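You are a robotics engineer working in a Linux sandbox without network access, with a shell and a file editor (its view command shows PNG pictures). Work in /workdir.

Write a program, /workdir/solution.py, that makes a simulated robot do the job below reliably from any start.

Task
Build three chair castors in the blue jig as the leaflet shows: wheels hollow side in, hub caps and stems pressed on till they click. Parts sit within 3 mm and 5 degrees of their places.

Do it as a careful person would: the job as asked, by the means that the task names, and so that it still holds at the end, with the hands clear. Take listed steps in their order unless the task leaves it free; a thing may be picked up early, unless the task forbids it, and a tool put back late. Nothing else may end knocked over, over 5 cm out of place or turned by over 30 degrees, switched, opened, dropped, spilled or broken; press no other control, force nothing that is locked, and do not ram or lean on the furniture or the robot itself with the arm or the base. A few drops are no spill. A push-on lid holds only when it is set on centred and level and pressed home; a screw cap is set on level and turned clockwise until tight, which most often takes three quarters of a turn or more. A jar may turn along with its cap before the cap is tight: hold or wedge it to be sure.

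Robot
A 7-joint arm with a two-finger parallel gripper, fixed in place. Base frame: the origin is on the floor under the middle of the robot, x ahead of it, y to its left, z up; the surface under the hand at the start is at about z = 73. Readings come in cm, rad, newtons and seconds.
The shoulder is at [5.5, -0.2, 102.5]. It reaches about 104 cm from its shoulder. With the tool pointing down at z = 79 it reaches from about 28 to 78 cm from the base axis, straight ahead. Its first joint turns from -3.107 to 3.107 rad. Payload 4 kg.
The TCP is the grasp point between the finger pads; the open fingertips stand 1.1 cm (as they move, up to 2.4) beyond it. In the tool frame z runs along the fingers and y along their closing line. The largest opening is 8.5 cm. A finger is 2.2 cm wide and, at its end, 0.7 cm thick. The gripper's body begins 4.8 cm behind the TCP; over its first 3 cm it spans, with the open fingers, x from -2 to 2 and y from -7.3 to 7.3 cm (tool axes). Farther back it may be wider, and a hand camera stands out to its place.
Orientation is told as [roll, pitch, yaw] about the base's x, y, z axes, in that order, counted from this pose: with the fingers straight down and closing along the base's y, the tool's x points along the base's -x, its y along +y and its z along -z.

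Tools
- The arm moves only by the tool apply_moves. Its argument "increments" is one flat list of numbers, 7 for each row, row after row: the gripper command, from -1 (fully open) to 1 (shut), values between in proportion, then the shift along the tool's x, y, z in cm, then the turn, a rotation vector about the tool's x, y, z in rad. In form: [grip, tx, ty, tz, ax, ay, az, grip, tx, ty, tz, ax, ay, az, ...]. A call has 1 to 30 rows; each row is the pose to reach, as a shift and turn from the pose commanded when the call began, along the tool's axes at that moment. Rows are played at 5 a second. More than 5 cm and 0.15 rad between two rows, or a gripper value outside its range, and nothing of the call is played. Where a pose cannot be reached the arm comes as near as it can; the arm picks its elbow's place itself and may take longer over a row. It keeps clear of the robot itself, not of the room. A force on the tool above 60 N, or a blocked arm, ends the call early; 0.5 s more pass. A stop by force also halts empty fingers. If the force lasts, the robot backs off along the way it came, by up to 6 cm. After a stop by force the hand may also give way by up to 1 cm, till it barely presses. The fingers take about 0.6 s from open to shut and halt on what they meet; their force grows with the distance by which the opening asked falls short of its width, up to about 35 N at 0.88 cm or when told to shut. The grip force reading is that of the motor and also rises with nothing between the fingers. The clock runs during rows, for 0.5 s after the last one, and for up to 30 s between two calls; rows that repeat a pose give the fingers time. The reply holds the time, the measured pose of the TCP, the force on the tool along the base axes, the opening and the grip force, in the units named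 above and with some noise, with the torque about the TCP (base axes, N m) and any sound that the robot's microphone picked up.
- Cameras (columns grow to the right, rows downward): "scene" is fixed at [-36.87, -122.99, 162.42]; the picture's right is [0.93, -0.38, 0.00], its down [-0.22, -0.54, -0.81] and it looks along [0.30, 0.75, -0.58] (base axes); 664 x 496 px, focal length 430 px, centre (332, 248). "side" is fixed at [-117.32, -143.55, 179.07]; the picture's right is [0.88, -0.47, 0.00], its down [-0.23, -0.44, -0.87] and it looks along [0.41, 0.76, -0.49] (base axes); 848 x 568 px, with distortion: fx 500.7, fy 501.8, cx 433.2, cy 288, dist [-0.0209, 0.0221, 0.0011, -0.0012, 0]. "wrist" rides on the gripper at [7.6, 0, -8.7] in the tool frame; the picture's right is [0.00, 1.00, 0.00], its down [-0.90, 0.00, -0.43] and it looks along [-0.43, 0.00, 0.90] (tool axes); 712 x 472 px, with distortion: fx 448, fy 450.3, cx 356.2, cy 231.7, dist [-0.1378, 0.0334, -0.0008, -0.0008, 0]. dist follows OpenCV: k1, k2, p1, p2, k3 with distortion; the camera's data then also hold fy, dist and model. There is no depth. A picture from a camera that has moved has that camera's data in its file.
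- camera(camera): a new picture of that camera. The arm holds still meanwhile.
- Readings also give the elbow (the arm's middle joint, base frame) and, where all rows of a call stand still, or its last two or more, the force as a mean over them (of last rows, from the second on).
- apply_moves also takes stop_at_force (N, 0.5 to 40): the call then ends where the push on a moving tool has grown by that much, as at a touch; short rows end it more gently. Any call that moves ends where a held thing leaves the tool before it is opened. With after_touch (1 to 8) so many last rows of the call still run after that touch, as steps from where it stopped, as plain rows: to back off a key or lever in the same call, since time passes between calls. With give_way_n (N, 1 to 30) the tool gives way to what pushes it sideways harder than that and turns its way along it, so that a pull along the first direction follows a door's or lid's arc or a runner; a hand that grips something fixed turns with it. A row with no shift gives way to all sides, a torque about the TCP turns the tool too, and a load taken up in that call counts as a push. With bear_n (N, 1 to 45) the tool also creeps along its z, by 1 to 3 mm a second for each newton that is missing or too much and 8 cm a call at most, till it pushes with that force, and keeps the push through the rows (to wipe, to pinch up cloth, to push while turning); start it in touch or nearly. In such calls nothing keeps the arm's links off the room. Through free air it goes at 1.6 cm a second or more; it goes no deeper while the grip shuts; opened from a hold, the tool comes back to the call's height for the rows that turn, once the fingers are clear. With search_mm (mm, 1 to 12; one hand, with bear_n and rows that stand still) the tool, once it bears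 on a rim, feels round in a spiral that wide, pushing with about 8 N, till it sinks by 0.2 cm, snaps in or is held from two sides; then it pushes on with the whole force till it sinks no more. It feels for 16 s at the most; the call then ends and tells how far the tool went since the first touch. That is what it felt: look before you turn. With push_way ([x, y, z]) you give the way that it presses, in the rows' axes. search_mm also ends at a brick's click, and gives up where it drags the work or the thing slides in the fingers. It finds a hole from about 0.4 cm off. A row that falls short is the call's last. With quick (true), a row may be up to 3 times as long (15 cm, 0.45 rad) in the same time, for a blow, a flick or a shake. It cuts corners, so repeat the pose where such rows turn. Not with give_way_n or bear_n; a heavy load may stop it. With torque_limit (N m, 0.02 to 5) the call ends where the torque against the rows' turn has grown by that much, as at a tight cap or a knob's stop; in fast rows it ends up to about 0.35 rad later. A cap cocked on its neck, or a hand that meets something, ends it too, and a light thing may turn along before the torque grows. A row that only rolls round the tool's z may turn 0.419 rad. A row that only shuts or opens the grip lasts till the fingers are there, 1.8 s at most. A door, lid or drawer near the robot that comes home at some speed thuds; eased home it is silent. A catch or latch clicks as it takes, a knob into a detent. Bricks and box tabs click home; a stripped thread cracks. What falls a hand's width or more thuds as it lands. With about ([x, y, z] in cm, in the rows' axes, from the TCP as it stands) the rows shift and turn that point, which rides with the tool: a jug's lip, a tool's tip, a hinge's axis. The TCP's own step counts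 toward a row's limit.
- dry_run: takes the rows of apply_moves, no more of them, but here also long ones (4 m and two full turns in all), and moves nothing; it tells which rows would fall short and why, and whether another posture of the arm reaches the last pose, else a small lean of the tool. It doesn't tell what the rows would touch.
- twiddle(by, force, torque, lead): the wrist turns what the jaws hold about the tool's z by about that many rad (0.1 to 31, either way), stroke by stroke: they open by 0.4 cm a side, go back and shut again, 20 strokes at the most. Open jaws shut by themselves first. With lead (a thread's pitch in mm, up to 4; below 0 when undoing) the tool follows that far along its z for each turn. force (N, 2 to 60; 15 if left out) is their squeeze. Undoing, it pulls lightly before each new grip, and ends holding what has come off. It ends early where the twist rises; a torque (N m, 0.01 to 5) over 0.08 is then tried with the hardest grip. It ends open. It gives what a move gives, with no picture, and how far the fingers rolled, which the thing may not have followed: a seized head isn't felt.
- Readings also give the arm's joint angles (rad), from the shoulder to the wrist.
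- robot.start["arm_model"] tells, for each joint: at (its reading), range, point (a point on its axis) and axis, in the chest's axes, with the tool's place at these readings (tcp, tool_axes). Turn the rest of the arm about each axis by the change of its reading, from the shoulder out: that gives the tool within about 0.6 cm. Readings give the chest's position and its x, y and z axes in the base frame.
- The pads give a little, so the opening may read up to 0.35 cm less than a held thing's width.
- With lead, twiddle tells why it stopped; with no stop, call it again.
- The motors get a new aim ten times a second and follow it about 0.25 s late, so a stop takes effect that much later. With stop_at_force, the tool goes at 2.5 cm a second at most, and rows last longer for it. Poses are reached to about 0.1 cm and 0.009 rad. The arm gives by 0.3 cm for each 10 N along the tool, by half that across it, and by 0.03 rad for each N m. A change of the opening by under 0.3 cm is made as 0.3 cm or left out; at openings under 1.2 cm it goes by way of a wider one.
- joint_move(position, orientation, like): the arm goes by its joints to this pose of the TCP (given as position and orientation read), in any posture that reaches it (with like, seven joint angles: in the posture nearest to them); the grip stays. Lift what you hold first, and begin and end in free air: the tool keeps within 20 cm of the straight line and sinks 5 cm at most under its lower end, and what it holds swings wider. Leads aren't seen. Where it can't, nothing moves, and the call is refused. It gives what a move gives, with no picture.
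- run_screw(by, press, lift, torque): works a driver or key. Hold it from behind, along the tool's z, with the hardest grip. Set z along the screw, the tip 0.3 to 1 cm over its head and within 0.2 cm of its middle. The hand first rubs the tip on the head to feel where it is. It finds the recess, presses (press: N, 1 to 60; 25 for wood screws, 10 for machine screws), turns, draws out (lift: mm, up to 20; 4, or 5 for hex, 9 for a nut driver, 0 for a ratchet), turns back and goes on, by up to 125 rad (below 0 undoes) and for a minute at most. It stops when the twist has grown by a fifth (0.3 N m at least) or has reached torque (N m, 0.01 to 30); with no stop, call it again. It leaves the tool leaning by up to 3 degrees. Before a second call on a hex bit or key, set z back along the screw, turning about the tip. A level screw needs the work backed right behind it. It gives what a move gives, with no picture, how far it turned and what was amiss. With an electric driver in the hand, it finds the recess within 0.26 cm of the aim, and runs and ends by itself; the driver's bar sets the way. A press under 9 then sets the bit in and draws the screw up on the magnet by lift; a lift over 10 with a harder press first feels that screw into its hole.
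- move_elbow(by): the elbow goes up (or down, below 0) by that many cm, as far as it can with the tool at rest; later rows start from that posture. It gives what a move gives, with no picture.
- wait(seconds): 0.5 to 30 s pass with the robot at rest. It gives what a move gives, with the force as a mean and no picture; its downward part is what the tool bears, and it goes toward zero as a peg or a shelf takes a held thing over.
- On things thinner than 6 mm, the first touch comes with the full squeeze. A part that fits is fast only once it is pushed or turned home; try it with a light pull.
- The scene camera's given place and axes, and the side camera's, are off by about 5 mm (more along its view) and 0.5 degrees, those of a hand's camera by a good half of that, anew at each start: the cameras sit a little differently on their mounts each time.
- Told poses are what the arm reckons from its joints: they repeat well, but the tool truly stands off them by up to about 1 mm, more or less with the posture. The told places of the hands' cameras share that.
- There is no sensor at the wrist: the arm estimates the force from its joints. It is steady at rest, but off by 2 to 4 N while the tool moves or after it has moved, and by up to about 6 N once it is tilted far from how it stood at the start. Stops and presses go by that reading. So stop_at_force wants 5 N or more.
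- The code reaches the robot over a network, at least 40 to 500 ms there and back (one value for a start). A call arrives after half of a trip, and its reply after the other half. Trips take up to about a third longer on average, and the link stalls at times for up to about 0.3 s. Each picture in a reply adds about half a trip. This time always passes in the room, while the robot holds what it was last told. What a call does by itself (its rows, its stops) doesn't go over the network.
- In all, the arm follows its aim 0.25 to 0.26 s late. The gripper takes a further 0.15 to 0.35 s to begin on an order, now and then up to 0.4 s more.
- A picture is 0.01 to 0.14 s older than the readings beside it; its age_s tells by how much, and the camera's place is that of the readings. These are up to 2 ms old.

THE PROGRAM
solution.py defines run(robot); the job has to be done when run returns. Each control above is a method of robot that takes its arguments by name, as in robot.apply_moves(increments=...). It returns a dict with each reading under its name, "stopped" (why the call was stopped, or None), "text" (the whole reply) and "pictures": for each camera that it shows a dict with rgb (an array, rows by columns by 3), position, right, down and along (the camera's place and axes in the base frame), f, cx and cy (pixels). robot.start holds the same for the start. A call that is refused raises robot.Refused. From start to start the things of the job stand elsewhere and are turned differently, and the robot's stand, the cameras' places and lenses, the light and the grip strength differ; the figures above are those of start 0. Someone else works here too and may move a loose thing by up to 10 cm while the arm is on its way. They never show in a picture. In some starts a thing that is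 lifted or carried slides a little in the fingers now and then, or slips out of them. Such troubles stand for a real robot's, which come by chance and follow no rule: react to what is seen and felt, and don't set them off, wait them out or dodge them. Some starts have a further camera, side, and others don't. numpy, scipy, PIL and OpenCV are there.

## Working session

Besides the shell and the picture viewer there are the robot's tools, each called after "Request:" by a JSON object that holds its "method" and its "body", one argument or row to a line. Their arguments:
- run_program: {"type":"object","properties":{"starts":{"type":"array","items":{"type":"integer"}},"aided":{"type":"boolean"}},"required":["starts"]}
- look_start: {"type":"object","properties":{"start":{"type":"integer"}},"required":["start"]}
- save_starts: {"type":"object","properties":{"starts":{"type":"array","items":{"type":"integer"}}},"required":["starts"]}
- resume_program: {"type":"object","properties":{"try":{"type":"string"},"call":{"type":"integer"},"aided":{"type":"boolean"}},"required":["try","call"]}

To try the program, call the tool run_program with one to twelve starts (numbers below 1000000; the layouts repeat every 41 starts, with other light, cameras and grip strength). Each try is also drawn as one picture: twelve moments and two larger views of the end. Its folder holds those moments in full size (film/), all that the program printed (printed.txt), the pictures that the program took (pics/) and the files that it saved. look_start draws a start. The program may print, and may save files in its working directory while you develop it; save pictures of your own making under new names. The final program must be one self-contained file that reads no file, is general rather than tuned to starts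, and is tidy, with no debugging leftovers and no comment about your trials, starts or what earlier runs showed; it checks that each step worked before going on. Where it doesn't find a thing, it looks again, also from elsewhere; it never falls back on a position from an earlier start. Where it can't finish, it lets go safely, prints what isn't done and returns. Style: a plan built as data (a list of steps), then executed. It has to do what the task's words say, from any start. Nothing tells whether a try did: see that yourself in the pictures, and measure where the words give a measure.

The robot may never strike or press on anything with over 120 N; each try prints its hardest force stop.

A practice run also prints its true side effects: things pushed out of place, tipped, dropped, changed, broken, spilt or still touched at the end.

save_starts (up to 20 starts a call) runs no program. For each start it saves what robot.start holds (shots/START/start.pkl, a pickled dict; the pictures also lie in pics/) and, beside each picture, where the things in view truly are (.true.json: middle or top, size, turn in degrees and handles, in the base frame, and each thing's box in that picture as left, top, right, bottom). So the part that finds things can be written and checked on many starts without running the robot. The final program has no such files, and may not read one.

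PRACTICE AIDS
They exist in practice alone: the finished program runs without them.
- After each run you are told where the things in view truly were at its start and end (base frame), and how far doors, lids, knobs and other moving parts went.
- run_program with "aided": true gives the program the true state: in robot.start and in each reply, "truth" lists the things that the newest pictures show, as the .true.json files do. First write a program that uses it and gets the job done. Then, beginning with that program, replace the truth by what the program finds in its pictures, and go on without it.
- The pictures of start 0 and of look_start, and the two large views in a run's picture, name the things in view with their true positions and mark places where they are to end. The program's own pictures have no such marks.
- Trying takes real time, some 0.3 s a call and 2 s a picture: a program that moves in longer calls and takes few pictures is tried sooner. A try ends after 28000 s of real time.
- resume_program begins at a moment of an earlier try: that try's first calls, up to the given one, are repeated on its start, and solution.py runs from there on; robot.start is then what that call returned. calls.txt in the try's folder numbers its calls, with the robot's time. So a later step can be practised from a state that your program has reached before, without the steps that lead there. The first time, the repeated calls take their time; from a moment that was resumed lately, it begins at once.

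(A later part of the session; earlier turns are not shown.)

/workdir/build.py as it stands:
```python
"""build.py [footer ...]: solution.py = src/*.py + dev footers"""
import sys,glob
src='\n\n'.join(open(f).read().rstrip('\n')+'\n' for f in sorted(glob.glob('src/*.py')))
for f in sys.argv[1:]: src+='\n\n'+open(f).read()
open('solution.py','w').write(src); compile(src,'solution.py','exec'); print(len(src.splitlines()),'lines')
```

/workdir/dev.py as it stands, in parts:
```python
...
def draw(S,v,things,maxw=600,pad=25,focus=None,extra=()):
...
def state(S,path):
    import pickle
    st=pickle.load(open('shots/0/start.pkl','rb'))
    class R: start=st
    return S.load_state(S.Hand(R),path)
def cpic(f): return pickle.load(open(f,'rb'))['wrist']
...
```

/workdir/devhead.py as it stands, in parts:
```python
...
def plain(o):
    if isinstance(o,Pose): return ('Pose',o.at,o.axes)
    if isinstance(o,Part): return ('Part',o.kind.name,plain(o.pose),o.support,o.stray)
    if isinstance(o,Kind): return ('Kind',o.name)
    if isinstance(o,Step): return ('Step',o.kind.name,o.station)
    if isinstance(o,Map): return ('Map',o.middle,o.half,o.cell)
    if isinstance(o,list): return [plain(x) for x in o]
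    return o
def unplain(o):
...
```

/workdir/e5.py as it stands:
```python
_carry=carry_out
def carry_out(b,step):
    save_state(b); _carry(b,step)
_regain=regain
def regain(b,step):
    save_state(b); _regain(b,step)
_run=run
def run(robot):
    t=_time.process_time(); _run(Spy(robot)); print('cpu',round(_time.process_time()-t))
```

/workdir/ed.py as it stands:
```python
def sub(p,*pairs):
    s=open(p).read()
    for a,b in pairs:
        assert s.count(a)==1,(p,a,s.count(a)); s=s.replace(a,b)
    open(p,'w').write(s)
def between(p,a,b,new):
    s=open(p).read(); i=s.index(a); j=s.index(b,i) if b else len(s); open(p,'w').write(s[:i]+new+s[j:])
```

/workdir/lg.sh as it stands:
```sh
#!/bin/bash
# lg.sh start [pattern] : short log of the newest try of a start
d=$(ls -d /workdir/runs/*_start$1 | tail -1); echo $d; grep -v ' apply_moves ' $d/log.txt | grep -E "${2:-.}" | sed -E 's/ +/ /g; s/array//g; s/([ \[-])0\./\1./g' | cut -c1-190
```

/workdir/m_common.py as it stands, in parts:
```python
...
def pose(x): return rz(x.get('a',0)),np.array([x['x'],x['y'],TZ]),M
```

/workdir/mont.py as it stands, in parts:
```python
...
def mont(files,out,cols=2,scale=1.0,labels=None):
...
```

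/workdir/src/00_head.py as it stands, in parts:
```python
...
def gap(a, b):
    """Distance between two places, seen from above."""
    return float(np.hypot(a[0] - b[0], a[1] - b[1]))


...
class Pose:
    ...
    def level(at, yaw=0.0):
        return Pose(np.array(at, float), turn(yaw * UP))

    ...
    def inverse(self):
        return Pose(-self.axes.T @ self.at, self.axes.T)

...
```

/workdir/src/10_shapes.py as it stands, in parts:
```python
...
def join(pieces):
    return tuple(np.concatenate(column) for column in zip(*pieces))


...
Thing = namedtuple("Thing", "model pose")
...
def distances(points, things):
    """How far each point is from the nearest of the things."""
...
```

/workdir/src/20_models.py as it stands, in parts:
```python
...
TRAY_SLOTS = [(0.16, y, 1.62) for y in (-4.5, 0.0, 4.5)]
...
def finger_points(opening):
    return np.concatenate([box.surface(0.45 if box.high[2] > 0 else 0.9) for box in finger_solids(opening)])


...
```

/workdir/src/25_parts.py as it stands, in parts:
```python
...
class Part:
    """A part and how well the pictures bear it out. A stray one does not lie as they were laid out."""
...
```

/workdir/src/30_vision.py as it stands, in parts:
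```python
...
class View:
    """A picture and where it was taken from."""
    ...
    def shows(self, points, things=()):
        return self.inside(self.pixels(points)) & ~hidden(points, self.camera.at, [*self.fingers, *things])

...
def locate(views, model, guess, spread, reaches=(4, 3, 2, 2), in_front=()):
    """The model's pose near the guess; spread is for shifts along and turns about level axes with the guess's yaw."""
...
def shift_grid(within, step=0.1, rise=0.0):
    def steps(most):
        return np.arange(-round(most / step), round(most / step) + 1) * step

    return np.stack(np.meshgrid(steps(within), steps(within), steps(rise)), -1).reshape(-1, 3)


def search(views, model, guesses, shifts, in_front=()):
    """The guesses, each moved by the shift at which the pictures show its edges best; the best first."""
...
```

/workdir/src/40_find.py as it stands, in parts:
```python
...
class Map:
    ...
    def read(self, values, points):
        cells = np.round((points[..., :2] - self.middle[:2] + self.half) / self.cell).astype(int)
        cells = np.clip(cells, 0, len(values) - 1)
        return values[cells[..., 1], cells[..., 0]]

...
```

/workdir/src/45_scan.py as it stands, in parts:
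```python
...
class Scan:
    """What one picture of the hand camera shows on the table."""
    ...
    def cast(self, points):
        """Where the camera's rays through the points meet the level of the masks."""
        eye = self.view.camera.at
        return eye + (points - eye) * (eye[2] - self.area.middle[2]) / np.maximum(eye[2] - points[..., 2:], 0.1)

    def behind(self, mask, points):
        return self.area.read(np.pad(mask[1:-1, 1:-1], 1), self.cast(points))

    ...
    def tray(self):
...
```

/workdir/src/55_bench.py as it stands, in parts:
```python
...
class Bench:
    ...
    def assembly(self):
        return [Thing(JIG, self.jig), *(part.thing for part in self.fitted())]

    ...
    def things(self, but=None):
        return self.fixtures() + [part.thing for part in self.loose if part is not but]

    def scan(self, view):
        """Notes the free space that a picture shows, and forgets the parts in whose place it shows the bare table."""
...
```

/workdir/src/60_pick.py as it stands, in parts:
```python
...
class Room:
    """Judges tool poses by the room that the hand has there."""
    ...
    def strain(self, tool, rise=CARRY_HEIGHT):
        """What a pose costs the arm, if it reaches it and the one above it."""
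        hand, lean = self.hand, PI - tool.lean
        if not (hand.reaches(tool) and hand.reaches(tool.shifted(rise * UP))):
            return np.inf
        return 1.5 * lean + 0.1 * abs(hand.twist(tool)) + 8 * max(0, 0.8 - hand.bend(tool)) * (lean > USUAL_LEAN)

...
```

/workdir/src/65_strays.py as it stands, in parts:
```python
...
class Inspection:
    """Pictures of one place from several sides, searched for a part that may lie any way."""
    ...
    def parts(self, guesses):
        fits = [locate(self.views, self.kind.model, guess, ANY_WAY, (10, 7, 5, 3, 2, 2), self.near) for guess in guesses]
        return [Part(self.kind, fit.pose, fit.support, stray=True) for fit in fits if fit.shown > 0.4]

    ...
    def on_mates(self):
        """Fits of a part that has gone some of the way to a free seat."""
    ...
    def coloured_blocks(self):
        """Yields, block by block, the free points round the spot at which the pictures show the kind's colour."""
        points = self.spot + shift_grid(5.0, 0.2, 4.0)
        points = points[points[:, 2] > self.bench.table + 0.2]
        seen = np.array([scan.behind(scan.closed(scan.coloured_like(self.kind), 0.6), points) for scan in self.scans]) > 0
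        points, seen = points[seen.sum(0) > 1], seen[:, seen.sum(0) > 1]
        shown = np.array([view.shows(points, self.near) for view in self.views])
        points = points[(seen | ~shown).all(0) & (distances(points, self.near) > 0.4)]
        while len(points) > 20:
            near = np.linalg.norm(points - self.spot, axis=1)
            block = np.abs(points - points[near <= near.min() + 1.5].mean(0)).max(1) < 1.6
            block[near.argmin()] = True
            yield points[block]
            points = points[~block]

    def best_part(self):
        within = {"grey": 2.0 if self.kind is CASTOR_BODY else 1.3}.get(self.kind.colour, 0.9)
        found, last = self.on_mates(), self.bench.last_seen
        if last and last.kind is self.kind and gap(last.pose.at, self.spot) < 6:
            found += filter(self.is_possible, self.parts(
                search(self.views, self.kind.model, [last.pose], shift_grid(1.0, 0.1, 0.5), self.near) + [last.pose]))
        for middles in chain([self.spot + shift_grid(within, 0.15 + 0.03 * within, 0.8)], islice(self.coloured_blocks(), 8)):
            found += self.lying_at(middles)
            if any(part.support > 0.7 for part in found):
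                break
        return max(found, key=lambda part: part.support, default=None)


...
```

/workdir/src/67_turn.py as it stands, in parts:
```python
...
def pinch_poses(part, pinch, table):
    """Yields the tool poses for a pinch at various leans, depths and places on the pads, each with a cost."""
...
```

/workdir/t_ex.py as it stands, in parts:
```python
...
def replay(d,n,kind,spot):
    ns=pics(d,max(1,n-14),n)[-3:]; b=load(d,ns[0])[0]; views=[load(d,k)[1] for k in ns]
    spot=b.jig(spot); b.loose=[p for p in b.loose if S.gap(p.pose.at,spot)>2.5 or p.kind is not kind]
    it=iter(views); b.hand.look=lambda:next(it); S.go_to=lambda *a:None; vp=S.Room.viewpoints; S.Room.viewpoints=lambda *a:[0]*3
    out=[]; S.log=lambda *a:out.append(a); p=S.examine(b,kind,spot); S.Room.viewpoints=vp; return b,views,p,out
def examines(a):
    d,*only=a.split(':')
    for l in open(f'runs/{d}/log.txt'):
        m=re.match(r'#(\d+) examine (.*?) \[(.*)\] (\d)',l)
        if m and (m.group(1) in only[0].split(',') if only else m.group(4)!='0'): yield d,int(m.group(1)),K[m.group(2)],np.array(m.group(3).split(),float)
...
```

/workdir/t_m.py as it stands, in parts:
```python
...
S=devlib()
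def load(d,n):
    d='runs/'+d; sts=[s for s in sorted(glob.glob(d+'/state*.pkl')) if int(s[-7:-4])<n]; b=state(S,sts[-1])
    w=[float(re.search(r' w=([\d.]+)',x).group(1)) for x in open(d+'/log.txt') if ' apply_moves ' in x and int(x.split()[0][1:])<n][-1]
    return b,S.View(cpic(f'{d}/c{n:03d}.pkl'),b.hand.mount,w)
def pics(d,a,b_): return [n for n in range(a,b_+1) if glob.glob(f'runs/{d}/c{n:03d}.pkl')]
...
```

```bash
cd /workdir && cat > /tmp/p.py <<'E'
from ed import *
sub('src/65_strays.py',
('''        while len(points) > 20:
            near = np.linalg.norm(points - self.spot, axis=1)
            block = np.abs(points - points[near <= near.min() + 1.5].mean(0)).max(1) < 1.6
            block[near.argmin()] = True
            yield points[block]
            points = points[~block]
''','''        while len(points):
            nearest = points[np.linalg.norm(points - self.spot, axis=1).argmin()]
            middle = points[np.linalg.norm(points - nearest, axis=1) < 1.5].mean(0)
            block = np.abs(points - middle).max(1) < 1.6
            if block.sum() > 10:
                yield points[block]
            points = points[~block]
'''),
('''        found, last = self.on_mates(), self.bench.last_seen
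        if last and last.kind is self.kind and gap(last.pose.at, self.spot) < 6:
            found += filter(self.is_possible, self.parts(
                search(self.views, self.kind.model, [last.pose], shift_grid(1.0, 0.1, 0.5), self.near) + [last.pose]))
        for middles in chain([self.spot + shift_grid(within, 0.15 + 0.03 * within, 0.8)], islice(self.coloured_blocks(), 8)):
''','''        found, places, last = self.on_mates(), [self.spot], self.bench.last_seen
        if last and last.kind is self.kind and 0.5 < np.linalg.norm(last.pose(last.kind.middle) - self.spot) < 6:
            places.append(last.pose(last.kind.middle))
        around = shift_grid(within, 0.15 + 0.03 * within, 0.8)
        for middles in chain((place + around for place in places), islice(self.coloured_blocks(), 8)):
'''))
E
cp /tmp/p.py p_.py && python p_.py && cat > t_a.py <<'E'
from t_ex import *
for d,n,kind,spot in examines('033_start83:670'):
    ns=pics(d,max(1,n-14),n)[-3:]; b=load(d,ns[0])[0]; views=[load(d,k)[1] for k in ns]
    spot=b.jig(spot); scans=[b.scan(v) for v in views]
    for hint in (S.Part(kind,b.tray@S.Pose.level(S.TRAY_SLOTS[1])),None):
        b.last_seen=hint
        ins=S.Inspection(b,kind,scans,spot); t=time.time(); p=ins.best_part(); print(b.jig.inverse()(p.pose(kind.middle)),np.degrees(p.pose.lean),p.support,time.time()-t)
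    print([(len(pts),b.jig.inverse()(pts.mean(0)).round(1).tolist()) for pts in S.islice(ins.coloured_blocks(),10)])
E
timeout 550 python t_a.py | head -20
```

```text
[-11.447  -0.058   0.393] 15.200714086854726 0.7349718809127808 12.020567178726196
[-11.447  -0.058   0.392] 15.227839478967212 0.7273845672607422 23.20210599899292
[(432, [-7.3, -0.9, 0.6]), (268, [-6.8, -2.6, 2.1]), (292, [-10.8, 0.0, 0.5]), (141, [-9.9, -2.9, 4.8]), (29, [-11.1, -2.7, 4.5]), (110, [-7.6, 1.2, 2.4]), (62, [-7.2, 0.9, 0.2]), (303, [-6.9, -4.9, 0.5]), (124, [-6.2, -3.0, -0.2]), (476, [-5.5, -1.4, 4.2])]
```

```bash
cd /workdir && for s in 82 96 98; do grep -E 'examine hub|found hub|MISHAP' runs/032_start$s/log.txt | sed -E 's/array//g; s/ +/ /g' | cut -c1-120 | head -8 | tail -6; done; cat > t_tg.py <<'E'
from t_ex import *
import pickle,os
for a in sys.argv[1:]:
  for d,n,kind,spot in examines(a):
    f=f'/tmp/tg_{d}_{n}.pkl'
    if os.path.exists(f):
        b=load(d,pics(d,n-14,n)[-3])[0]; sp=b.jig(spot); b.loose=[p for p in b.loose if S.gap(p.pose.at,sp)>2.5 or p.kind is not kind]; p=S.unplain(pickle.load(open(f,'rb')))
    else:
        b,views,p,out=replay(d,n,kind,spot); pickle.dump(S.plain(p),open(f,'wb'))
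    b.loose.append(p); room=S.Room(b); print(d,b.jig.inverse()(p.pose(kind.middle)),np.degrees(p.pose.lean).round(),(b.jig.axes.T@p.pose.axes[:,2]).round(2),len(b.built))
    rows=[]
    for i,pinch in enumerate(kind.pinches):
        for tool,c in S.pinch_poses(p,pinch,b.table):
            op=pinch.width+2*S.FINGER_PLAY; pts=tool(np.vstack([S.HAND_POINTS,S.finger_points(op)])); th=[t for t in b.things(p) if S.gap(t.pose.at,tool.at)<15]
            ds=[S.distances(pts,[t]) for t in th]; k=np.argmin([x.min() for x in ds])
            rows.append((round(ds[k].min(),2),round(room.strain(tool),1),i,round(c,2),round(np.degrees(S.PI-tool.lean)),(b.jig.axes.T@tool.axes[:,1]).round(2),k,b.jig.inverse()(pts[ds[k].argmin()]).round(1),tool.inverse()(pts[ds[k].argmin()]).round(1)))
    for r in sorted((r for r in rows if r[1]<99),key=lambda r:-r[0])[:4]: print('  ',*r)
E
```

```text
#245 MISHAP forced slip
#358 MISHAP forced slip
#505 MISHAP forced slip
#521 examine hub cap [-3.462 2.262 -0.2 ] 2
#521 found hub cap (([-3.968, 2.016, 0.56 ]), 179, np.float64(1.22), 0.96)
#525 MISHAP the fingers met something on the way down
#266 MISHAP forced slip
#305 MISHAP forced slip
#449 MISHAP forced slip
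#464 examine hub cap [-0.696 3.847 -0.2 ] 3
#464 found hub cap (([-1.358, 3.575, 1.214]), 83, np.float64(1.16), 0.94)
#467 MISHAP the fingers met something on the way down
#217 MISHAP the hand did not get there (None)
#255 MISHAP forced slip
#393 MISHAP forced slip
#477 MISHAP the body slipped out
#500 MISHAP the body is no longer between the fingers
#648 MISHAP forced slip
```

```bash
cd /workdir && grep -E 'examine hub|found hub' runs/032_start98/log.txt | sed -E 's/array//g; s/ +/ /g' | cut -c1-120 | head -4;  timeout 550 python t_tg.py 032_start82:521 032_start96:464 2>&1 | tail -12
```

```text
#844 examine hub cap [-1.053 -2.387 -0.2 ] 2
#844 found hub cap (([-0.526, -3.576, 1.2 ]), 91, np.float64(1.2), 0.84)
#865 examine hub cap [-1.239 -2.674 -0.2 ] 2
#865 found hub cap (([-0.526, -3.588, 1.22 ]), 92, np.float64(1.21), 0.85)
032_start82 [-3.969  2.017  0.56 ] 179.0 [ 0.03 -0.   -1.  ] 14
   -0.13 0.0 8 2.25 1 [-0.6  -0.8  -0.01] 9 [-3.7  5.8  3.3] [-1.4 -3.2 -0.7]
   -0.16 0.0 8 1.72 1 [-0.6  -0.8  -0.01] 8 [-5.1 -1.2  3.2] [ 1.4  3.2 -0.7]
   -0.17 0.0 8 1.02 1 [-0.6  -0.8  -0.01] 8 [-5.1 -1.2  2.9] [ 1.4  3.2 -0.7]
   -0.17 0.0 9 2.25 1 [-0.79 -0.62 -0.02] 12 [-1.9  7.   4.5] [-1.9 -4.8 -1.9]
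032_start96 [-1.358  3.575  1.214] 83.0 [-0.63  0.77  0.13] 14
   -0.17 0.4 5 1.2 15 [-0.77 -0.58 -0.26] 11 [-2.3  0.5  4.5] [ 1.9  1.7 -1.9]
   -0.28 2.8 4 1.2 30 [-0.71 -0.5  -0.5 ] 0 [-3.6  3.4 -0.3] [-1.1  2.4  2.3]
   -0.28 2.9 4 1.72 30 [-0.71 -0.5  -0.5 ] 0 [-3.8  3.7 -0.3] [-1.1  2.4  2.3]
   -0.28 0.4 5 1.72 15 [-0.77 -0.58 -0.26] 12 [0.  6.1 3.6] [-0.8 -3.1  0.3]
```

```bash
cd /workdir && sed -i 's/op=pinch.width+2\*S.FINGER_PLAY/op=pinch.width+2*float(os.environ.get("PLAY",.5))/' t_tg.py && PLAY=0.2 timeout 550 python t_tg.py 032_start82:521 032_start96:464 032_start98:844 2>&1 | tail -15
```

```text
032_start82 [-3.969  2.017  0.56 ] 179.0 [ 0.03 -0.   -1.  ] 14
   -0.01 0.0 9 2.25 1 [-0.79 -0.62 -0.02] 12 [-2.1  6.8  4.4] [-1.9 -4.5 -1.8]
   -0.13 0.0 9 1.55 1 [-0.79 -0.62 -0.02] 0 [-5.4  0.4 -0.1] [1.1 2.1 2.4]
   -0.17 0.0 8 1.72 1 [-0.6  -0.8  -0.01] 9 [-3.2  6.   3.2] [-1.4 -3.7 -0.6]
   -0.17 0.0 8 2.25 1 [-0.6  -0.8  -0.01] 9 [-3.5  6.2  3.2] [-1.4 -3.7 -0.6]
032_start96 [-1.358  3.575  1.214] 83.0 [-0.63  0.77  0.13] 14
   -0.17 2.9 4 1.72 30 [-0.71 -0.5  -0.5 ] 0 [-3.5  3.8 -0.2] [-1.1  2.1  2.4]
   -0.17 2.9 4 2.25 30 [-0.71 -0.5  -0.5 ] 0 [-3.7  4.1 -0.2] [-1.1  2.1  2.4]
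   -0.19 0.4 5 1.72 15 [-0.77 -0.58 -0.26] 12 [-0.7  6.3  4.5] [-1.4 -2.9 -0.6]
   -0.24 2.8 4 1.2 30 [-0.71 -0.5  -0.5 ] 11 [-0.6  2.4  4.2] [ 1.4 -1.4 -0.6]
032_start98 [-0.527 -3.576  1.199] 91.0 [ 0.26 -0.97 -0.02] 14
   -0.08 0.4 7 1.55 15 [-0.93 -0.25 -0.26] 11 [ 0.7 -2.5  4. ] [-1.4 -2.2 -0.6]
   -0.08 0.4 7 2.25 15 [-0.93 -0.25 -0.26] 11 [ 0.7 -2.5  4.3] [-1.4 -2.2 -0.6]
   -0.08 0.7 7 1.55 15 [0.93 0.25 0.26] 11 [ 0.7 -2.5  4. ] [ 1.4  2.2 -0.6]
   -0.08 0.7 7 2.25 15 [0.93 0.25 0.26] 11 [ 0.7 -2.5  4.3] [ 1.4  2.2 -0.6]
```

```bash
cd /workdir && python build.py devhead.py e5.py
```

```text
2125 lines
```

Request:
{"method": "run_program", "body": {
  "starts": [123,124,125,126,127,128,129,130,131,132,133,134]
}}

```text
start 123: the program ran to its end; ended at 559 s after 317 calls; force stops 0; side effects: none; picture: runs/034_start123/film.png
truly, at the start (base frame, cm): 
truly, at the end (base frame, cm): axle pin middle [43.5, -22.0, 76.7], turned -75.0 degrees; castor wheel middle [43.6, -30.5, 75.1], turned -93.0 degrees; castor wheel middle [43.6, -21.9, 78.0], turned -80.0 degrees; castor body middle [42.1, -30.8, 76.6], turned -91.0 degrees; axle pin middle [43.5, -39.0, 76.7], turned 5.0 degrees; castor wheel middle [43.5, -22.0, 75.1], turned 173.0 degrees; castor wheel middle [43.5, -30.5, 78.0], turned -64.0 degrees; castor body middle [42.1, -39.3, 76.6], turned -90.0 degrees; axle pin middle [43.6, -30.5, 76.7], turned -57.0 degrees; castor wheel middle [43.5, -39.0, 75.1], turned -113.0 degrees; castor wheel middle [43.5, -39.0, 78.0], turned -75.0 degrees; castor body middle [42.1, -22.3, 76.6], turned -90.0 degrees; hub cap middle [43.5, -39.0, 79.5], turned -132.0 degrees; castor stem middle [37.9, -32.3, 76.6],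 turned -91.0 degrees; hub cap middle [43.5, -22.0, 79.5], turned 167.0 degrees; castor stem middle [37.9, -40.9, 76.6], turned -90.0 degrees
All three castors are built.
cpu 29

start 124: the program ran to its end; ended at 1393 s after 616 calls; force stops 0; side effects: none; picture: runs/034_start124/film.png
truly, at the start (base frame, cm): 
truly, at the end (base frame, cm): axle pin middle [33.9, -48.9, 76.7], turned -124.0 degrees; castor wheel middle [34.0, -48.9, 75.1], turned -147.0 degrees; castor wheel middle [34.0, -48.9, 78.0], turned -129.0 degrees; castor body middle [32.7, -48.1, 76.6], turned -136.0 degrees; axle pin middle [40.0, -42.8, 76.7], turned -79.0 degrees; castor wheel middle [28.0, -54.8, 75.1], turned -119.0 degrees; castor wheel middle [28.0, -54.9, 78.0], turned -141.0 degrees; castor body middle [38.7, -42.0, 76.6], turned -135.0 degrees; axle pin middle [28.0, -54.8, 76.7], turned -101.0 degrees; castor wheel middle [40.0, -42.8, 75.1], turned 75.0 degrees; castor wheel middle [40.0, -42.8, 78.0], turned -135.0 degrees; castor body middle [26.7, -54.1, 76.6], turned -135.0 degrees; hub cap middle [28.0, -54.8, 79.5], turned 179.0 degrees; castor stem middle [28.7, -37.3, 74.6], turned -135.0 degrees; hub cap middle [40.0, -42.8, 79.5], turned -63.0 degrees; castor stem middle [25.7, -40.4, 74.6], turned -135.0 degrees
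One stem cannot be found.
One stem cannot be found.
At the axle of castor 2: the axle slipped out.
Not done: stem of castor 2, stem of castor 3.
cpu 376

start 125: the program ran to its end; ended at 662 s after 324 calls; force stops 0; side effects: none; picture: runs/034_start125/film.png
truly, at the start (base frame, cm): 
truly, at the end (base frame, cm): axle pin middle [23.4, -59.4, 76.7], turned 94.0 degrees; castor wheel middle [29.3, -53.4, 75.1], turned 92.0 degrees; castor wheel middle [29.3, -53.3, 78.0], turned -107.0 degrees; castor body middle [22.2, -58.6, 76.6], turned -135.0 degrees; axle pin middle [17.4, -65.4, 76.7], turned 157.0 degrees; castor wheel middle [17.4, -65.4, 75.1], turned 130.0 degrees; castor wheel middle [17.4, -65.4, 78.0], turned -118.0 degrees; castor body middle [28.1, -52.6, 76.6], turned -135.0 degrees; axle pin middle [29.3, -53.3, 76.7], turned -62.0 degrees; castor wheel middle [23.4, -59.4, 75.1], turned -20.0 degrees; castor wheel middle [23.4, -59.4, 78.0], turned -122.0 degrees; castor body middle [16.2, -64.6, 76.6], turned -135.0 degrees; hub cap middle [23.4, -59.4, 79.5], turned -131.0 degrees; castor stem middle [18.1, -47.9, 74.6], turned -135.0 degrees; hub cap middle [-4.2, -84.6, 73.5], turned 153.0 degrees; castor stem middle [12.1, -62.7, 76.6], turned -135.0 degrees
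At the body of castor 3: the body slipped out.
At the hub cap of castor 3: the hub cap slipped out.
At the hub cap of castor 3: the hub cap is out of reach.
At the hub cap of castor 3: the hub cap is out of reach.
At the hub cap of castor 3: the hub cap is out of reach.
At the hub cap of castor 3: the hub cap is out of reach.
At the hub cap of castor 3: the hub cap is out of reach.
At the hub cap of castor 3: the hub cap is out of reach.
At the hub cap of castor 3: the hub cap is out of reach.
Not done: hub cap of castor 3, stem of castor 3.
cpu 36

start 126: the program ran to its end; ended at 572 s after 320 calls; force stops 0; side effects: none; picture: runs/034_start126/film.png
truly, at the start (base frame, cm): 
truly, at the end (base frame, cm): axle pin middle [43.6, -25.5, 76.7], turned -56.0 degrees; castor wheel middle [43.6, -17.0, 75.1], turned 121.0 degrees; castor wheel middle [43.5, -17.0, 78.0], turned -71.0 degrees; castor body middle [42.1, -25.8, 76.6], turned -90.0 degrees; axle pin middle [43.5, -17.0, 76.7], turned -149.0 degrees; castor wheel middle [43.5, -34.0, 75.1], turned -59.0 degrees; castor wheel middle [43.6, -25.4, 78.0], turned -70.0 degrees; castor body middle [42.1, -17.3, 76.6], turned -90.0 degrees; axle pin middle [43.5, -34.0, 76.7], turned 128.0 degrees; castor wheel middle [43.6, -25.5, 75.1], turned -39.0 degrees; castor wheel middle [43.6, -34.0, 78.0], turned -79.0 degrees; castor body middle [42.1, -34.3, 76.6], turned -90.0 degrees; hub cap middle [43.6, -25.5, 79.5], turned -83.0 degrees; castor stem middle [37.9, -18.9, 76.6], turned -90.0 degrees; hub cap middle [43.5, -34.0, 79.5], turned -89.0 degrees; castor stem middle [37.9, -35.9, 76.6], turned -90.0 degrees
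All three castors are built.
cpu 36

start 127: the program ran to its end; ended at 635 s after 341 calls; force stops 0; side effects: none; picture: runs/034_start127/film.png
truly, at the start (base frame, cm): 
truly, at the end (base frame, cm): axle pin middle [34.0, -48.8, 76.7], turned -11.0 degrees; castor wheel middle [28.0, -54.8, 75.1], turned -143.0 degrees; castor wheel middle [40.0, -42.8, 78.0], turned -163.0 degrees; castor body middle [26.8, -54.0, 76.6], turned -135.0 degrees; axle pin middle [40.0, -42.8, 76.7], turned -169.0 degrees; castor wheel middle [34.0, -48.8, 75.1], turned 30.0 degrees; castor wheel middle [28.0, -54.8, 78.0], turned -138.0 degrees; castor body middle [38.8, -42.0, 76.6], turned -135.0 degrees; axle pin middle [28.0, -54.8, 76.7], turned 169.0 degrees; castor wheel middle [40.0, -42.8, 75.1], turned 32.0 degrees; castor wheel middle [34.0, -48.8, 78.0], turned -95.0 degrees; castor body middle [32.8, -48.0, 76.6], turned -135.0 degrees; hub cap middle [28.0, -54.8, 79.5], turned -61.0 degrees; castor stem middle [34.7, -40.2, 76.6], turned -135.0 degrees; hub cap middle [34.0, -48.8, 79.5], turned -123.0 degrees; castor stem middle [28.7, -46.2, 76.6], turned -135.0 degrees
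At the body of castor 3: the body slipped out.
All three castors are built.
cpu 36

start 128: the program ran to its end; ended at 650 s after 320 calls; force stops 0; side effects: none; picture: runs/034_start128/film.png
truly, at the start (base frame, cm): 
truly, at the end (base frame, cm): axle pin middle [33.0, -49.8, 76.7], turned -79.0 degrees; castor wheel middle [27.0, -55.9, 75.1], turned 39.0 degrees; castor wheel middle [33.0, -49.8, 78.0], turned -88.0 degrees; castor body middle [19.7, -61.1, 76.6], turned -135.0 degrees; axle pin middle [20.9, -61.9, 76.7], turned -125.0 degrees; castor wheel middle [33.0, -49.8, 75.1], turned -168.0 degrees; castor wheel middle [21.0, -61.9, 78.0], turned -121.0 degrees; castor body middle [25.7, -55.1, 76.6], turned -135.0 degrees; axle pin middle [26.9, -55.9, 76.7], turned -108.0 degrees; castor wheel middle [21.0, -61.9, 75.1], turned -127.0 degrees; castor wheel middle [27.0, -55.9, 78.0], turned -133.0 degrees; castor body middle [31.7, -49.1, 76.6], turned -134.0 degrees; hub cap middle [20.9, -61.9, 79.5], turned 33.0 degrees; castor stem middle [21.6, -53.2, 76.6], turned -135.0 degrees; hub cap middle [26.9, -55.8, 79.6], turned -51.0 degrees; castor stem middle [27.6, -47.3, 76.6], turned -134.0 degrees
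All three castors are built.
cpu 31

start 129: the program ran to its end; ended at 819 s after 429 calls; force stops 0; side effects: none; picture: runs/034_start129/film.png
truly, at the start (base frame, cm): 
truly, at the end (base frame, cm): axle pin middle [58.5, -12.0, 76.7], turned -52.0 degrees; castor wheel middle [58.6, -29.0, 75.1], turned -158.0 degrees; castor wheel middle [58.5, -12.0, 78.0], turned -103.0 degrees; castor body middle [57.1, -29.3, 76.6], turned -89.0 degrees; castor wheel middle [58.5, -11.9, 75.1], turned 32.0 degrees; castor wheel middle [58.5, -20.5, 78.0], turned -87.0 degrees; castor body middle [57.1, -12.3, 76.6], turned -89.0 degrees; axle pin middle [58.5, -20.5, 76.7], turned 71.0 degrees; castor wheel middle [58.6, -20.5, 75.1], turned -39.0 degrees; castor wheel middle [58.5, -28.9, 78.0], turned -89.0 degrees; castor body middle [57.1, -20.8, 76.6], turned -90.0 degrees; hub cap middle [58.5, -12.0, 79.5], turned -144.0 degrees; castor stem middle [52.9, -22.4, 76.6], turned -90.0 degrees; hub cap middle [58.5, -20.5, 79.5], turned -160.0 degrees; castor stem middle [52.9, -30.9, 76.6], turned -89.0 degrees; hub cap middle [58.5, -29.0, 79.5], turned -80.0 degrees
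At the axle of castor 3: the axle does not go on.
At the hub cap of castor 3: the hub cap slipped out.
All three castors are built.
cpu 43

start 130: the program ran to its end; ended at 665 s after 335 calls; force stops 0; side effects: none; picture: runs/034_start130/film.png
truly, at the start (base frame, cm): 
truly, at the end (base frame, cm): axle pin middle [58.5, -12.0, 76.7], turned 58.0 degrees; castor wheel middle [58.6, -29.0, 75.1], turned 45.0 degrees; castor wheel middle [58.5, -11.9, 78.0], turned -85.0 degrees; castor body middle [57.1, -12.3, 76.6], turned -89.0 degrees; axle pin middle [58.5, -20.5, 76.7], turned 67.0 degrees; castor wheel middle [58.6, -20.5, 75.1], turned 141.0 degrees; castor wheel middle [58.5, -20.5, 78.0], turned -35.0 degrees; castor body middle [57.1, -20.8, 76.6], turned -90.0 degrees; axle pin middle [58.5, -29.0, 76.7], turned -19.0 degrees; castor wheel middle [58.6, -11.9, 75.1], turned 103.0 degrees; castor wheel middle [58.6, -29.0, 78.0], turned -82.0 degrees; castor body middle [57.1, -29.3, 76.6], turned -90.0 degrees; hub cap middle [58.5, -12.0, 79.5], turned 58.0 degrees; castor stem middle [52.9, -13.9, 76.6], turned -90.0 degrees; hub cap middle [58.5, -20.5, 79.5], turned -15.0 degrees; castor stem middle [52.9, -22.4, 76.6], turned -90.0 degrees
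At the axle of castor 3: the axle slipped out.
All three castors are built.
cpu 36

start 131: the program ran to its end; ended at 595 s after 326 calls; force stops 0; side effects: none; picture: runs/034_start131/film.png
truly, at the start (base frame, cm): 
truly, at the end (base frame, cm): axle pin middle [48.5, -7.0, 76.7], turned 98.0 degrees; castor wheel middle [48.5, -7.0, 75.1], turned -137.0 degrees; castor wheel middle [48.6, -7.0, 78.0], turned -54.0 degrees; castor body middle [47.1, -7.3, 76.6], turned -90.0 degrees; axle pin middle [48.5, -24.0, 76.7], turned 100.0 degrees; castor wheel middle [48.5, -24.0, 75.1], turned -131.0 degrees; castor wheel middle [48.5, -15.5, 78.0], turned -91.0 degrees; castor body middle [47.1, -15.8, 76.6], turned -91.0 degrees; axle pin middle [48.5, -15.5, 76.7], turned -81.0 degrees; castor wheel middle [48.6, -15.5, 75.1], turned 23.0 degrees; castor wheel middle [48.5, -23.9, 78.0], turned -61.0 degrees; castor body middle [47.1, -24.3, 76.6], turned -90.0 degrees; hub cap middle [48.5, -15.5, 79.5], turned 139.0 degrees; castor stem middle [42.9, -8.9, 76.6], turned -90.0 degrees; hub cap middle [48.5, -24.0, 79.5], turned 130.0 degrees; castor stem middle [42.9, -17.3, 76.6], turned -91.0 degrees
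All three castors are built.
cpu 34

start 132: the program ran to its end; ended at 751 s after 354 calls; force stops 0; side effects: none; picture: runs/034_start132/film.png
truly, at the start (base frame, cm): 
truly, at the end (base frame, cm): axle pin middle [21.0, -47.7, 76.7], turned 11.0 degrees; castor wheel middle [20.9, -47.7, 75.1], turned 74.0 degrees; castor wheel middle [32.9, -35.7, 78.0], turned -98.0 degrees; castor body middle [19.7, -47.0, 76.6], turned -135.0 degrees; axle pin middle [26.9, -41.7, 76.7], turned -120.0 degrees; castor wheel middle [26.9, -41.7, 75.1], turned -69.0 degrees; castor wheel middle [27.0, -41.7, 78.0], turned -125.0 degrees; castor body middle [25.7, -40.9, 76.6], turned -135.0 degrees; axle pin middle [32.9, -35.7, 76.7], turned -35.0 degrees; castor wheel middle [32.9, -35.7, 75.1], turned 120.0 degrees; castor wheel middle [21.0, -47.7, 78.0], turned -145.0 degrees; castor body middle [31.7, -35.0, 76.6], turned -135.0 degrees; hub cap middle [32.9, -35.7, 79.5], turned 75.0 degrees; castor stem middle [21.6, -39.1, 76.6], turned -135.0 degrees; hub cap middle [21.0, -47.7, 79.5], turned 67.0 degrees; castor stem middle [27.6, -33.1, 76.6], turned -135.0 degrees
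At the body of castor 2: the body slipped out.
All three castors are built.
cpu 45

start 133: the program ran to its end; ended at 780 s after 410 calls; force stops 0; side effects: none; picture: runs/034_start133/film.png
truly, at the start (base frame, cm): 
truly, at the end (base frame, cm): axle pin middle [53.5, -17.0, 76.7], turned -9.0 degrees; castor wheel middle [53.6, -34.0, 75.1], turned 142.0 degrees; castor wheel middle [53.6, -16.9, 78.0], turned -81.0 degrees; castor body middle [52.1, -34.3, 76.6], turned -90.0 degrees; axle pin middle [53.5, -25.5, 76.7], turned 179.0 degrees; castor wheel middle [53.5, -25.5, 75.1], turned 155.0 degrees; castor wheel middle [53.5, -34.0, 78.0], turned -74.0 degrees; castor body middle [52.1, -25.8, 76.6], turned -90.0 degrees; axle pin middle [53.5, -34.0, 76.7], turned -108.0 degrees; castor wheel middle [53.5, -17.0, 75.1], turned 99.0 degrees; castor wheel middle [53.6, -25.5, 78.0], turned -67.0 degrees; castor body middle [52.1, -17.3, 76.6], turned -90.0 degrees; hub cap middle [53.5, -17.0, 79.5], turned -41.0 degrees; castor stem middle [47.9, -27.4, 76.6], turned -90.0 degrees; hub cap middle [53.5, -25.5, 79.5], turned -44.0 degrees; castor stem middle [47.9, -35.9, 76.6], turned -90.0 degrees
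At the lower wheel of castor 3: the lower wheel slipped out.
At the body of castor 3: the fingers met something on the way down.
At the body of castor 3: the body is not where it was seen.
All three castors are built.
cpu 69

start 134: the program ran to its end; ended at 10 s after 4 calls; force stops 0; side effects: none; picture: runs/034_start134/film.png
truly, at the start (base frame, cm): 
truly, at the end (base frame, cm): 
Stopping: the hand did not get there (None).
Not done: axle of castor 1, axle of castor 2, axle of castor 3, lower wheel of castor 1, lower wheel of castor 2, lower wheel of castor 3, body of castor 1, body of castor 2, body of castor 3, upper wheel of castor 1, upper wheel of castor 2, upper wheel of castor 3, hub cap of castor 1, hub cap of castor 2, hub cap of castor 3, stem of castor 1, stem of castor 2, stem of castor 3.
cpu 0
```

```bash
cd /workdir && cut -c1-330 runs/034_start134/log.txt; cat runs/034_start134/calls.txt | head; echo; bash lg.sh 124 'found|stems|MISHAP|examine' | head -14; echo; bash lg.sh 125 'found|stems|MISHAP|examine|cheapest the hub|aside' | tail -14;  bash lg.sh 129 'enter|held|MISHAP|jig|found|down|shut' | sed -n 8,34p
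```

```text
#1 move_elbow t=3.1 {'by': 12.510681155445752} p=[44.76, -7.78, 105.36] o=[0.0, 0.0, 0.0] f=[0.2, -0.2, -0.9] w=8.51 g=0.1 q=[-3.0, -0.2, -2.6, 1.6, -0.1, 1.4, -2.8]  {'out of reach, approached as far as the arm can': 'row 1'}
   TEXT out of reach, approached as far as the arm can: row 1
#2 apply_moves t=8.1 {} p=[50.65, -23.22, 103.83] o=[-0.002, 0.002, 2.009] f=[-0.2, 0.0, -0.1] w=8.51 g=0.0 q=[-3.1, -0.7, -1.9, 1.2, -0.7, 1.6, -0.1]  
#3 apply_moves t=9.3 {} p=[51.23, -24.58, 103.73] o=[0.002, 0.007, 2.21] f=[0.2, -0.8, 0.9] w=8.51 g=0.1 q=[-3.1, -0.9, -1.5, 1.2, -1.0, 1.8, 0.3]  {'out of reach, approached as far as the arm can': 'row 3 (row 3: joint 1 at its end (1 is at the shoulder); short by 0.9 cm and 0.105 rad)'}
   TEXT out of reach, approached as far as the arm can: row 3 (row 3: joint 1 at its end (1 is at the shoulder); short by 0.9 cm and 0.105 rad)
#4 apply_moves t=10.0 {} p=[51.22, -24.57, 103.77] o=[0.0, 0.007, 2.208] f=[0.5, -0.7, 1.0] w=8.51 g=0.1 q=[-3.1, -0.9, -1.5, 1.2, -1.0, 1.8, 0.3]  
1 3.1 s move_elbow
2 8.1 s apply_moves
3 9.3 s apply_moves
4 10.0 s apply_moves

/workdir/runs/034_start124
#89 stems []
#95 examine stem [. . 1.8] 0
#95 found stem (([4.237, 2.806, .045]), 6, np.float64(0.41), .35)
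#152 stems []
#159 stems [(([ 27.419, -15.566, -.409]), .65, .46), (([15.216, 21.95 , .905]), .53, .67), (([ 2.683, 12.619, .901]), .5, .82)]
#167 examine stem [ 27.727 -15.816 -.457] 0
#167 found stem (([ 25.33 , -11.27 , .793]), 58, np.float64(-.04), .41)
#174 examine stem [15.356 22.322 .857] 0
#174 found stem (([13.682, 25.8 , 1.729]), 54, np.float64(0.95), .33)
#181 examine stem [ 2.674 13.016 .853] 0
#181 found stem (([ 4.729, 15.352, .716]), 58, np.float64(-.13), .36)
#188 examine stem [. . 1.8] 0
#188 found stem (([6.311, .685, 2.192]), 35, np.float64(1.76), .36)

#283 cheapest the hub cap inf
#283 MISHAP the hub cap is out of reach
#284 cheapest the hub cap inf
#284 MISHAP the hub cap is out of reach
#285 cheapest the hub cap inf
#285 MISHAP the hub cap is out of reach
#286 cheapest the hub cap inf
#286 MISHAP the hub cap is out of reach
#287 cheapest the hub cap inf
#287 MISHAP the hub cap is out of reach
#288 cheapest the hub cap inf
#288 MISHAP the hub cap is out of reach
#289 cheapest the hub cap inf
#289 MISHAP the hub cap is out of reach
#43 shut .81 [ .011 .083 -.074]
#45 held [-.01 -.003 . ] [-.002 -.002 -. ] .90 | [-.01 -.003 -.001] [-.003 -.003 -. ] .90 |
#45 jig [-.054 -.029 .02 ] .92 .67
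#46 enter 0 False [ .027 .001 -.502] [-2.1 -1.4 4.8]
#60 down [. .002 . ] .83 .92 [ .015 .022 -.022]
#61 shut .81 [ .016 .016 -.02 ]
#63 held [.03 .003 .012] [ . -.001 . ] .70 | [-.031 . .11 ] [-.001 .001 -. ] .71 |
#63 jig [ .009 -.042 .043] .81 .45
#64 enter 0 True [ . -.039 .017] [-1.6 -.1 .6]
#66 held [-.005 -.003 .002] [ . -.002 . ] .70 | [-.003 -.004 .001] [ .001 -.003 . ] .70 |
#66 jig [ .04 -.046 .055] .91 .47
#67 enter 1 True [-.025 -.022 -.147] [-1.8 -.6 -.6]
#69 enter 2 True [ .125 -.022 .343] [-.6 . .8]
#71 enter 3 True [.065 .034 .343] [-2.1 .3 .9]
#73 enter 4 True [ .025 -.076 -.137] [-.6 -.5 1.3]
#75 enter 5 True [ .085 -.032 -.127] [-2.4 -.3 .5]
#77 enter 6 True [ .015 .042 -.147] [-2.8 -.6 .3]
#79 enter 7 True [.105 .032 .333] [-2.8 -.9 -.2]
#81 enter 8 True [ .095 -.002 .363] [-1.6 -.2 1. ]
#83 enter 9 True [ .135 -.05 .343] [-.3 .5 -.1]
#85 enter 10 True [-.005 .04 .343] [-.6 -1. .4]
#87 enter 11 True [-.015 .048 .353] [-3.2 -.3 .1]
#89 enter 12 True [ .055 .076 -.127] [-1.8 .8 -1.8]
#91 enter 13 True [.125 .066 .373] [-1.8 -1.1 -.8]
#92 MISHAP the axle does not go on
#115 found axle (([ 8.994, 16.938, -.919]), 0, np.float64(0.03), .88)
#120 down [ .005 -.031 . ] .89 .99 [ .017 -.043 .027]
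```

View /workdir/runs/034_start134/film.png

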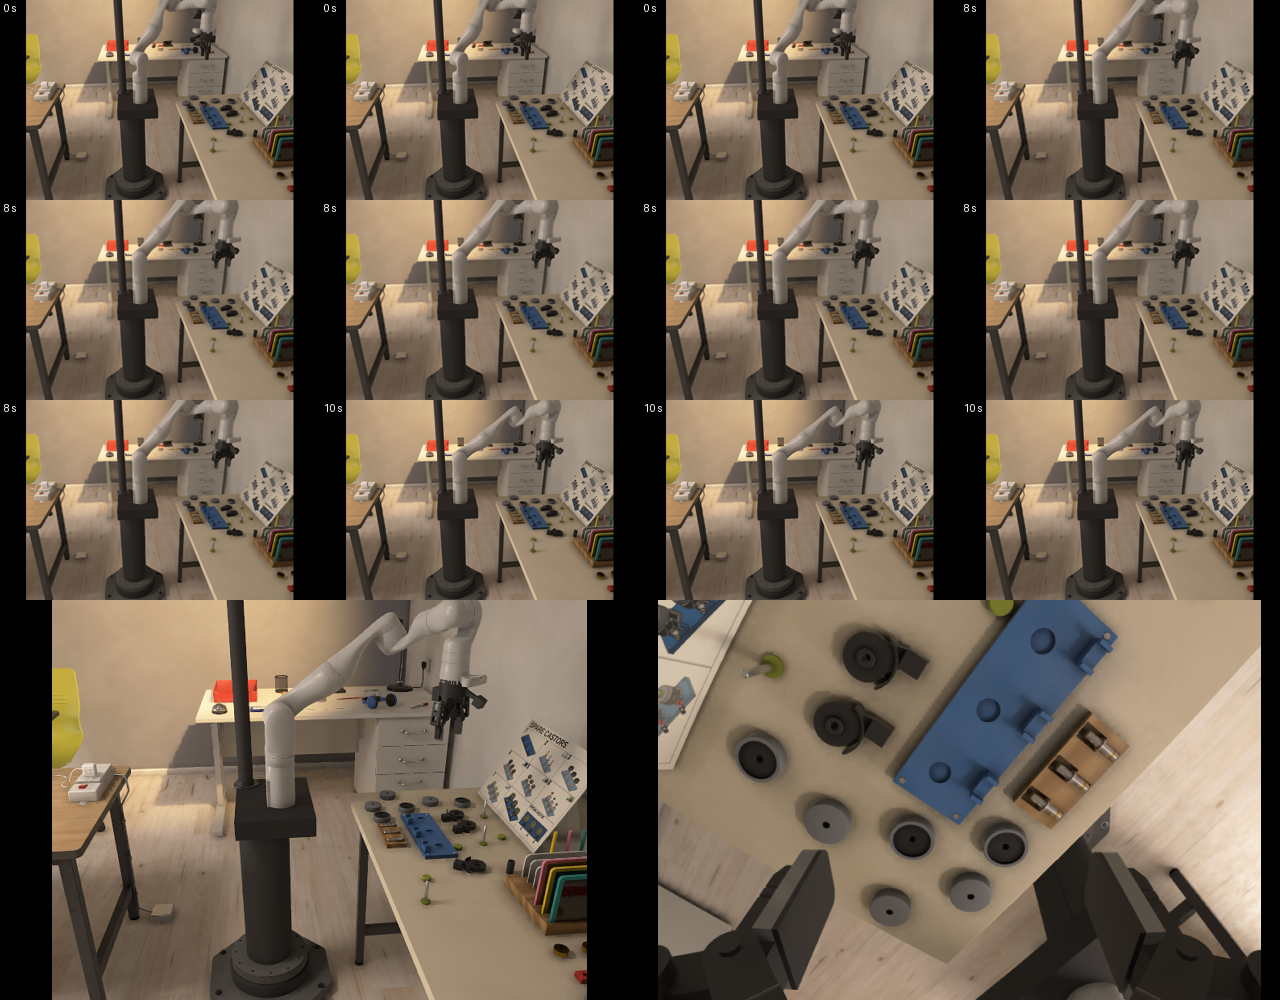

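```bash
cd /workdir && cat > t_a.py <<'E'
import pickle,glob,numpy as np
np.set_printoptions(precision=1,suppress=True,linewidth=170)
for f in sorted(glob.glob('shots/*/start.pkl'),key=lambda f:int(f.split('/')[1])):
    s=pickle.load(open(f,'rb')); print(f.split('/')[1],np.array(s['joint angles']),np.array(s['position']),np.array(s['elbow']),np.array(s['chest position']))
print(s['arm_model'])
E
python t_a.py | cut -c1-1200; for d in runs/03[0-4]_start*; do echo $d $(grep -m1 -o 'q=\[[^]]*\]' $d/log.txt); done | awk '{print}' | grep -E 'q=\[-?[23]'
```

```text
0 [-1.1  0.3  0.1  1.5 -0.   1.4 -2. ] [ 24.  -39.2 106.4] [ 11.2 -11.  142.8] [  0.   -0.  102.5]
1 [-1.5  0.3  0.   1.5 -0.   1.4 -1.6] [  9.4 -41.4 106.8] [  6.4 -10.6 143.2] [ -0.    0.  102.5]
2 [-1.8  0.4  0.   1.4 -0.   1.3 -1.3] [ -6.5 -45.7 101.6] [  1.1 -16.4 140.9] [  0.   -0.  102.5]
3 [-1.7  0.4  0.   1.5 -0.   1.3 -1.4] [  0.9 -45.9 101.7] [  3.7 -15.9 141.4] [  0.   -0.  102.5]
4 [-2.1  0.4  0.   1.5 -0.   1.3 -1.1] [-16.2 -39.3 102.9] [ -1.8 -12.5 141.9] [  0.    0.  102.5]
5 [-1.1  0.3  0.   1.7 -0.   1.1 -2. ] [ 23.4 -36.1  98.5] [ 10.9 -10.7 142.9] [  0.    0.  102.5]
6 [-0.2  0.6 -0.9  1.4  0.5  1.3  2.5] [52.5 13.9 98. ] [ 29.5  -5.9 136.9] [  0.    0.  102.5]
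7 [ 0.1  0.5  0.6  1.4 -0.3  1.4 -2.6] [ 52.8 -12.8 101.9] [ 25.8   1.9 139.6] [ -0.   -0.  102.5]
8 [-0.7  0.2  0.1  1.5 -0.   1.4 -2.3] [ 35.5 -29.1 107.6] [ 13.2  -7.4 143.3] [ -0.   -0.  102.5]
9 [-1.9  0.2  0.   1.6 -0.   1.3 -1.3] [ -4.9 -37.3 105.7] [  3.2  -7.8 143.7] [ -0.   -0.  102.5]
10 [-1.   0.3  0.1  1.5 -0.   1.3 -2. ] [ 26.7 -36.9 104.7] [ 12.  -10.1 142.9] [  0.   -0.  102.5]
11 [-0.4  0.6 -0.9  1.4  0.5  1.4  2.6] [54.1  5.7 99.5] [ 27.9 -10.6 136.8] [ -0.   -0.  102.5]
12 [-0.4  0.3  0.3  1.6 -0.1  1.2 -2.4] [ 38.8 -24.8 101.8] [ 16.5  -5.  142.9] [  0.    0.  102.5]
13 [-1.9  0.2  0.   1.5 -0.   1.4 -1.2] [ -7.3 -36.9 108.5] [  2.9  -7.5 143.8] [ -0.    0.  102.5]
14 [-1.   0.3  0.   1.5 -0.   1.4 -2.1] [ 27.9 -36.5 106.3] [ 11.7 -10.2 142.9] [  0.   -0.  102.5]
15 [-0.4  0.4  0.4  1.3 -0.2  1.5 -2.4] [ 42.9 -27.6 107. ] [ 20.4  -6.  141.6] [ -0.   -0.  102.5]
16 [-1.   0.3  0.   1.4 -0.   1.5 -2.1] [ 29.1 -35.6 108.6] [ 11.6  -9.7 143. ] [  0.    0.  102.5]
17 [-1.   0.3  0.   1.6 -0.   1.2 -2.1] [ 29.3 -35.4 101.3] [ 12.6 -10.9 142.6] [ -0.    0.  102.5]
18 [-1.2  0.2  0.   1.5 -0.   1.4 -2. ] [ 22.2 -37.6 107.2] [  9.5  -9.3 143.4] [  0.   -0.  102.5]
19 [-0.9  0.3  0.   1.5 -0.   1.4 -2.2] [ 31.8 -33.2 106.4] [ 12.4  -9.1 143.1] [  0.    0.  102.5]
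{'at': [-0.90949, 0.26756, 0.00646, 1.48475, -0.0014, 1.38841, -2.22512], 'range': [[-3.05433, 3.05433], [-2.19911, 2.19911], [-3.05433, 3.05433], [0.03491, 2.53073], [-3.05433, 3.05433], [-2.04204, 2.04204], [-3.05433, 3.05433]], 'point': [[6.0, 0.0, -12.84], [5.58, -0.33, 0.0], [8.49, -5.11, 20.29], [12.41, -9.11, 40.58], [25.4, -24.99, 36.81], [31.76, -33.24, 34.9], [31.78, -33.24, 18.15]], 'axis': [[0.0, 0.0, 1.0], [0.7892, 0.6142, 0.0], [-0.1624, 0.2087, -0.9644], [0.793, 0.6093, -0.0017], [-0.599, 0.7801, 0.1805], [0.7931, 0.609, -0.0003], [-0.0002, 0.0008, 1.0]], 'slides': [False, False, False, False, False, False, False], 'tcp': [31.78, -33.25, 3.95], 'tool_axes': [[-1.0, -0.0005, -0.0002], [-0.0005, 1.0, -0.0008], [0.0002, -0.0008, -1.0]]}
runs/032_start98 q=[2.4, -0.3, 2.3, 1.5, 0.2, 1.4, 3.0]
runs/034_start134 q=[-3.0, -0.2, -2.6, 1.6, -0.1, 1.4, -2.8]
```

```bash
cd /workdir && cat > t_a.py <<'E'
from t_m import *
d='034_start124'
import glob
b=state(S,sorted(glob.glob(f'runs/{d}/state*.pkl'))[0]); print(b.table_colour,b.tray and b.jig.inverse()(b.tray.at),[p.kind.name for p in b.loose])
ims=[];lab=[]
for n in pics(d,1,80):
    v=S.View(cpic(f'runs/{d}/c{n:03d}.pkl'),b.hand.mount,8.5)
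    if not v.shows(b.tray.at[None])[0]: continue
    sc=S.Scan(v,b.table,b.table_colour,b.assembly()); row=[]
    spine=[(x,0,0) for x in np.arange(-1.5,1.5,.1)]
    for slot in S.TRAY_SLOTS:
        fit=S.locate([v],S.STEM,b.tray@S.Pose.level(slot),(0.1,0.05,0,0,0,0.02),in_front=[S.Thing(S.TRAY,b.tray)])
        row.append(f'{fit.support:.2f} {fit.shown:.2f} w{sc.behind(sc.is_wood,fit.pose(spine)).mean():.2f} b{np.median(sc.area.read(sc.blue,sc.cast(fit.pose(spine)))):.2f}')
    print(n,sc.tray() is not None,' | '.join(row))
    if len(ims)<8: ims.append(draw(S,v,[S.Thing(S.TRAY,b.tray)],maxw=300,pad=10)); lab.append(str(n))
mont.mont(ims,'v/a.png',4,1,labels=lab)
E
timeout 550 python t_a.py | cut -c1-400 | head -30
```

```text
[121. 114.  96.] None ['body', 'hub cap', 'axle', 'body', 'body', 'hub cap', 'lower wheel', 'upper wheel', 'upper wheel', 'lower wheel', 'upper wheel', 'axle', 'lower wheel', 'axle', 'hub cap', 'stem']Traceback (most recent call last):
  File "/workdir/t_a.py", line 8, in <module>
    if not v.shows(b.tray.at[None])[0]: continue
                   ^^^^^^^^^
AttributeError: 'NoneType' object has no attribute 'at'
```

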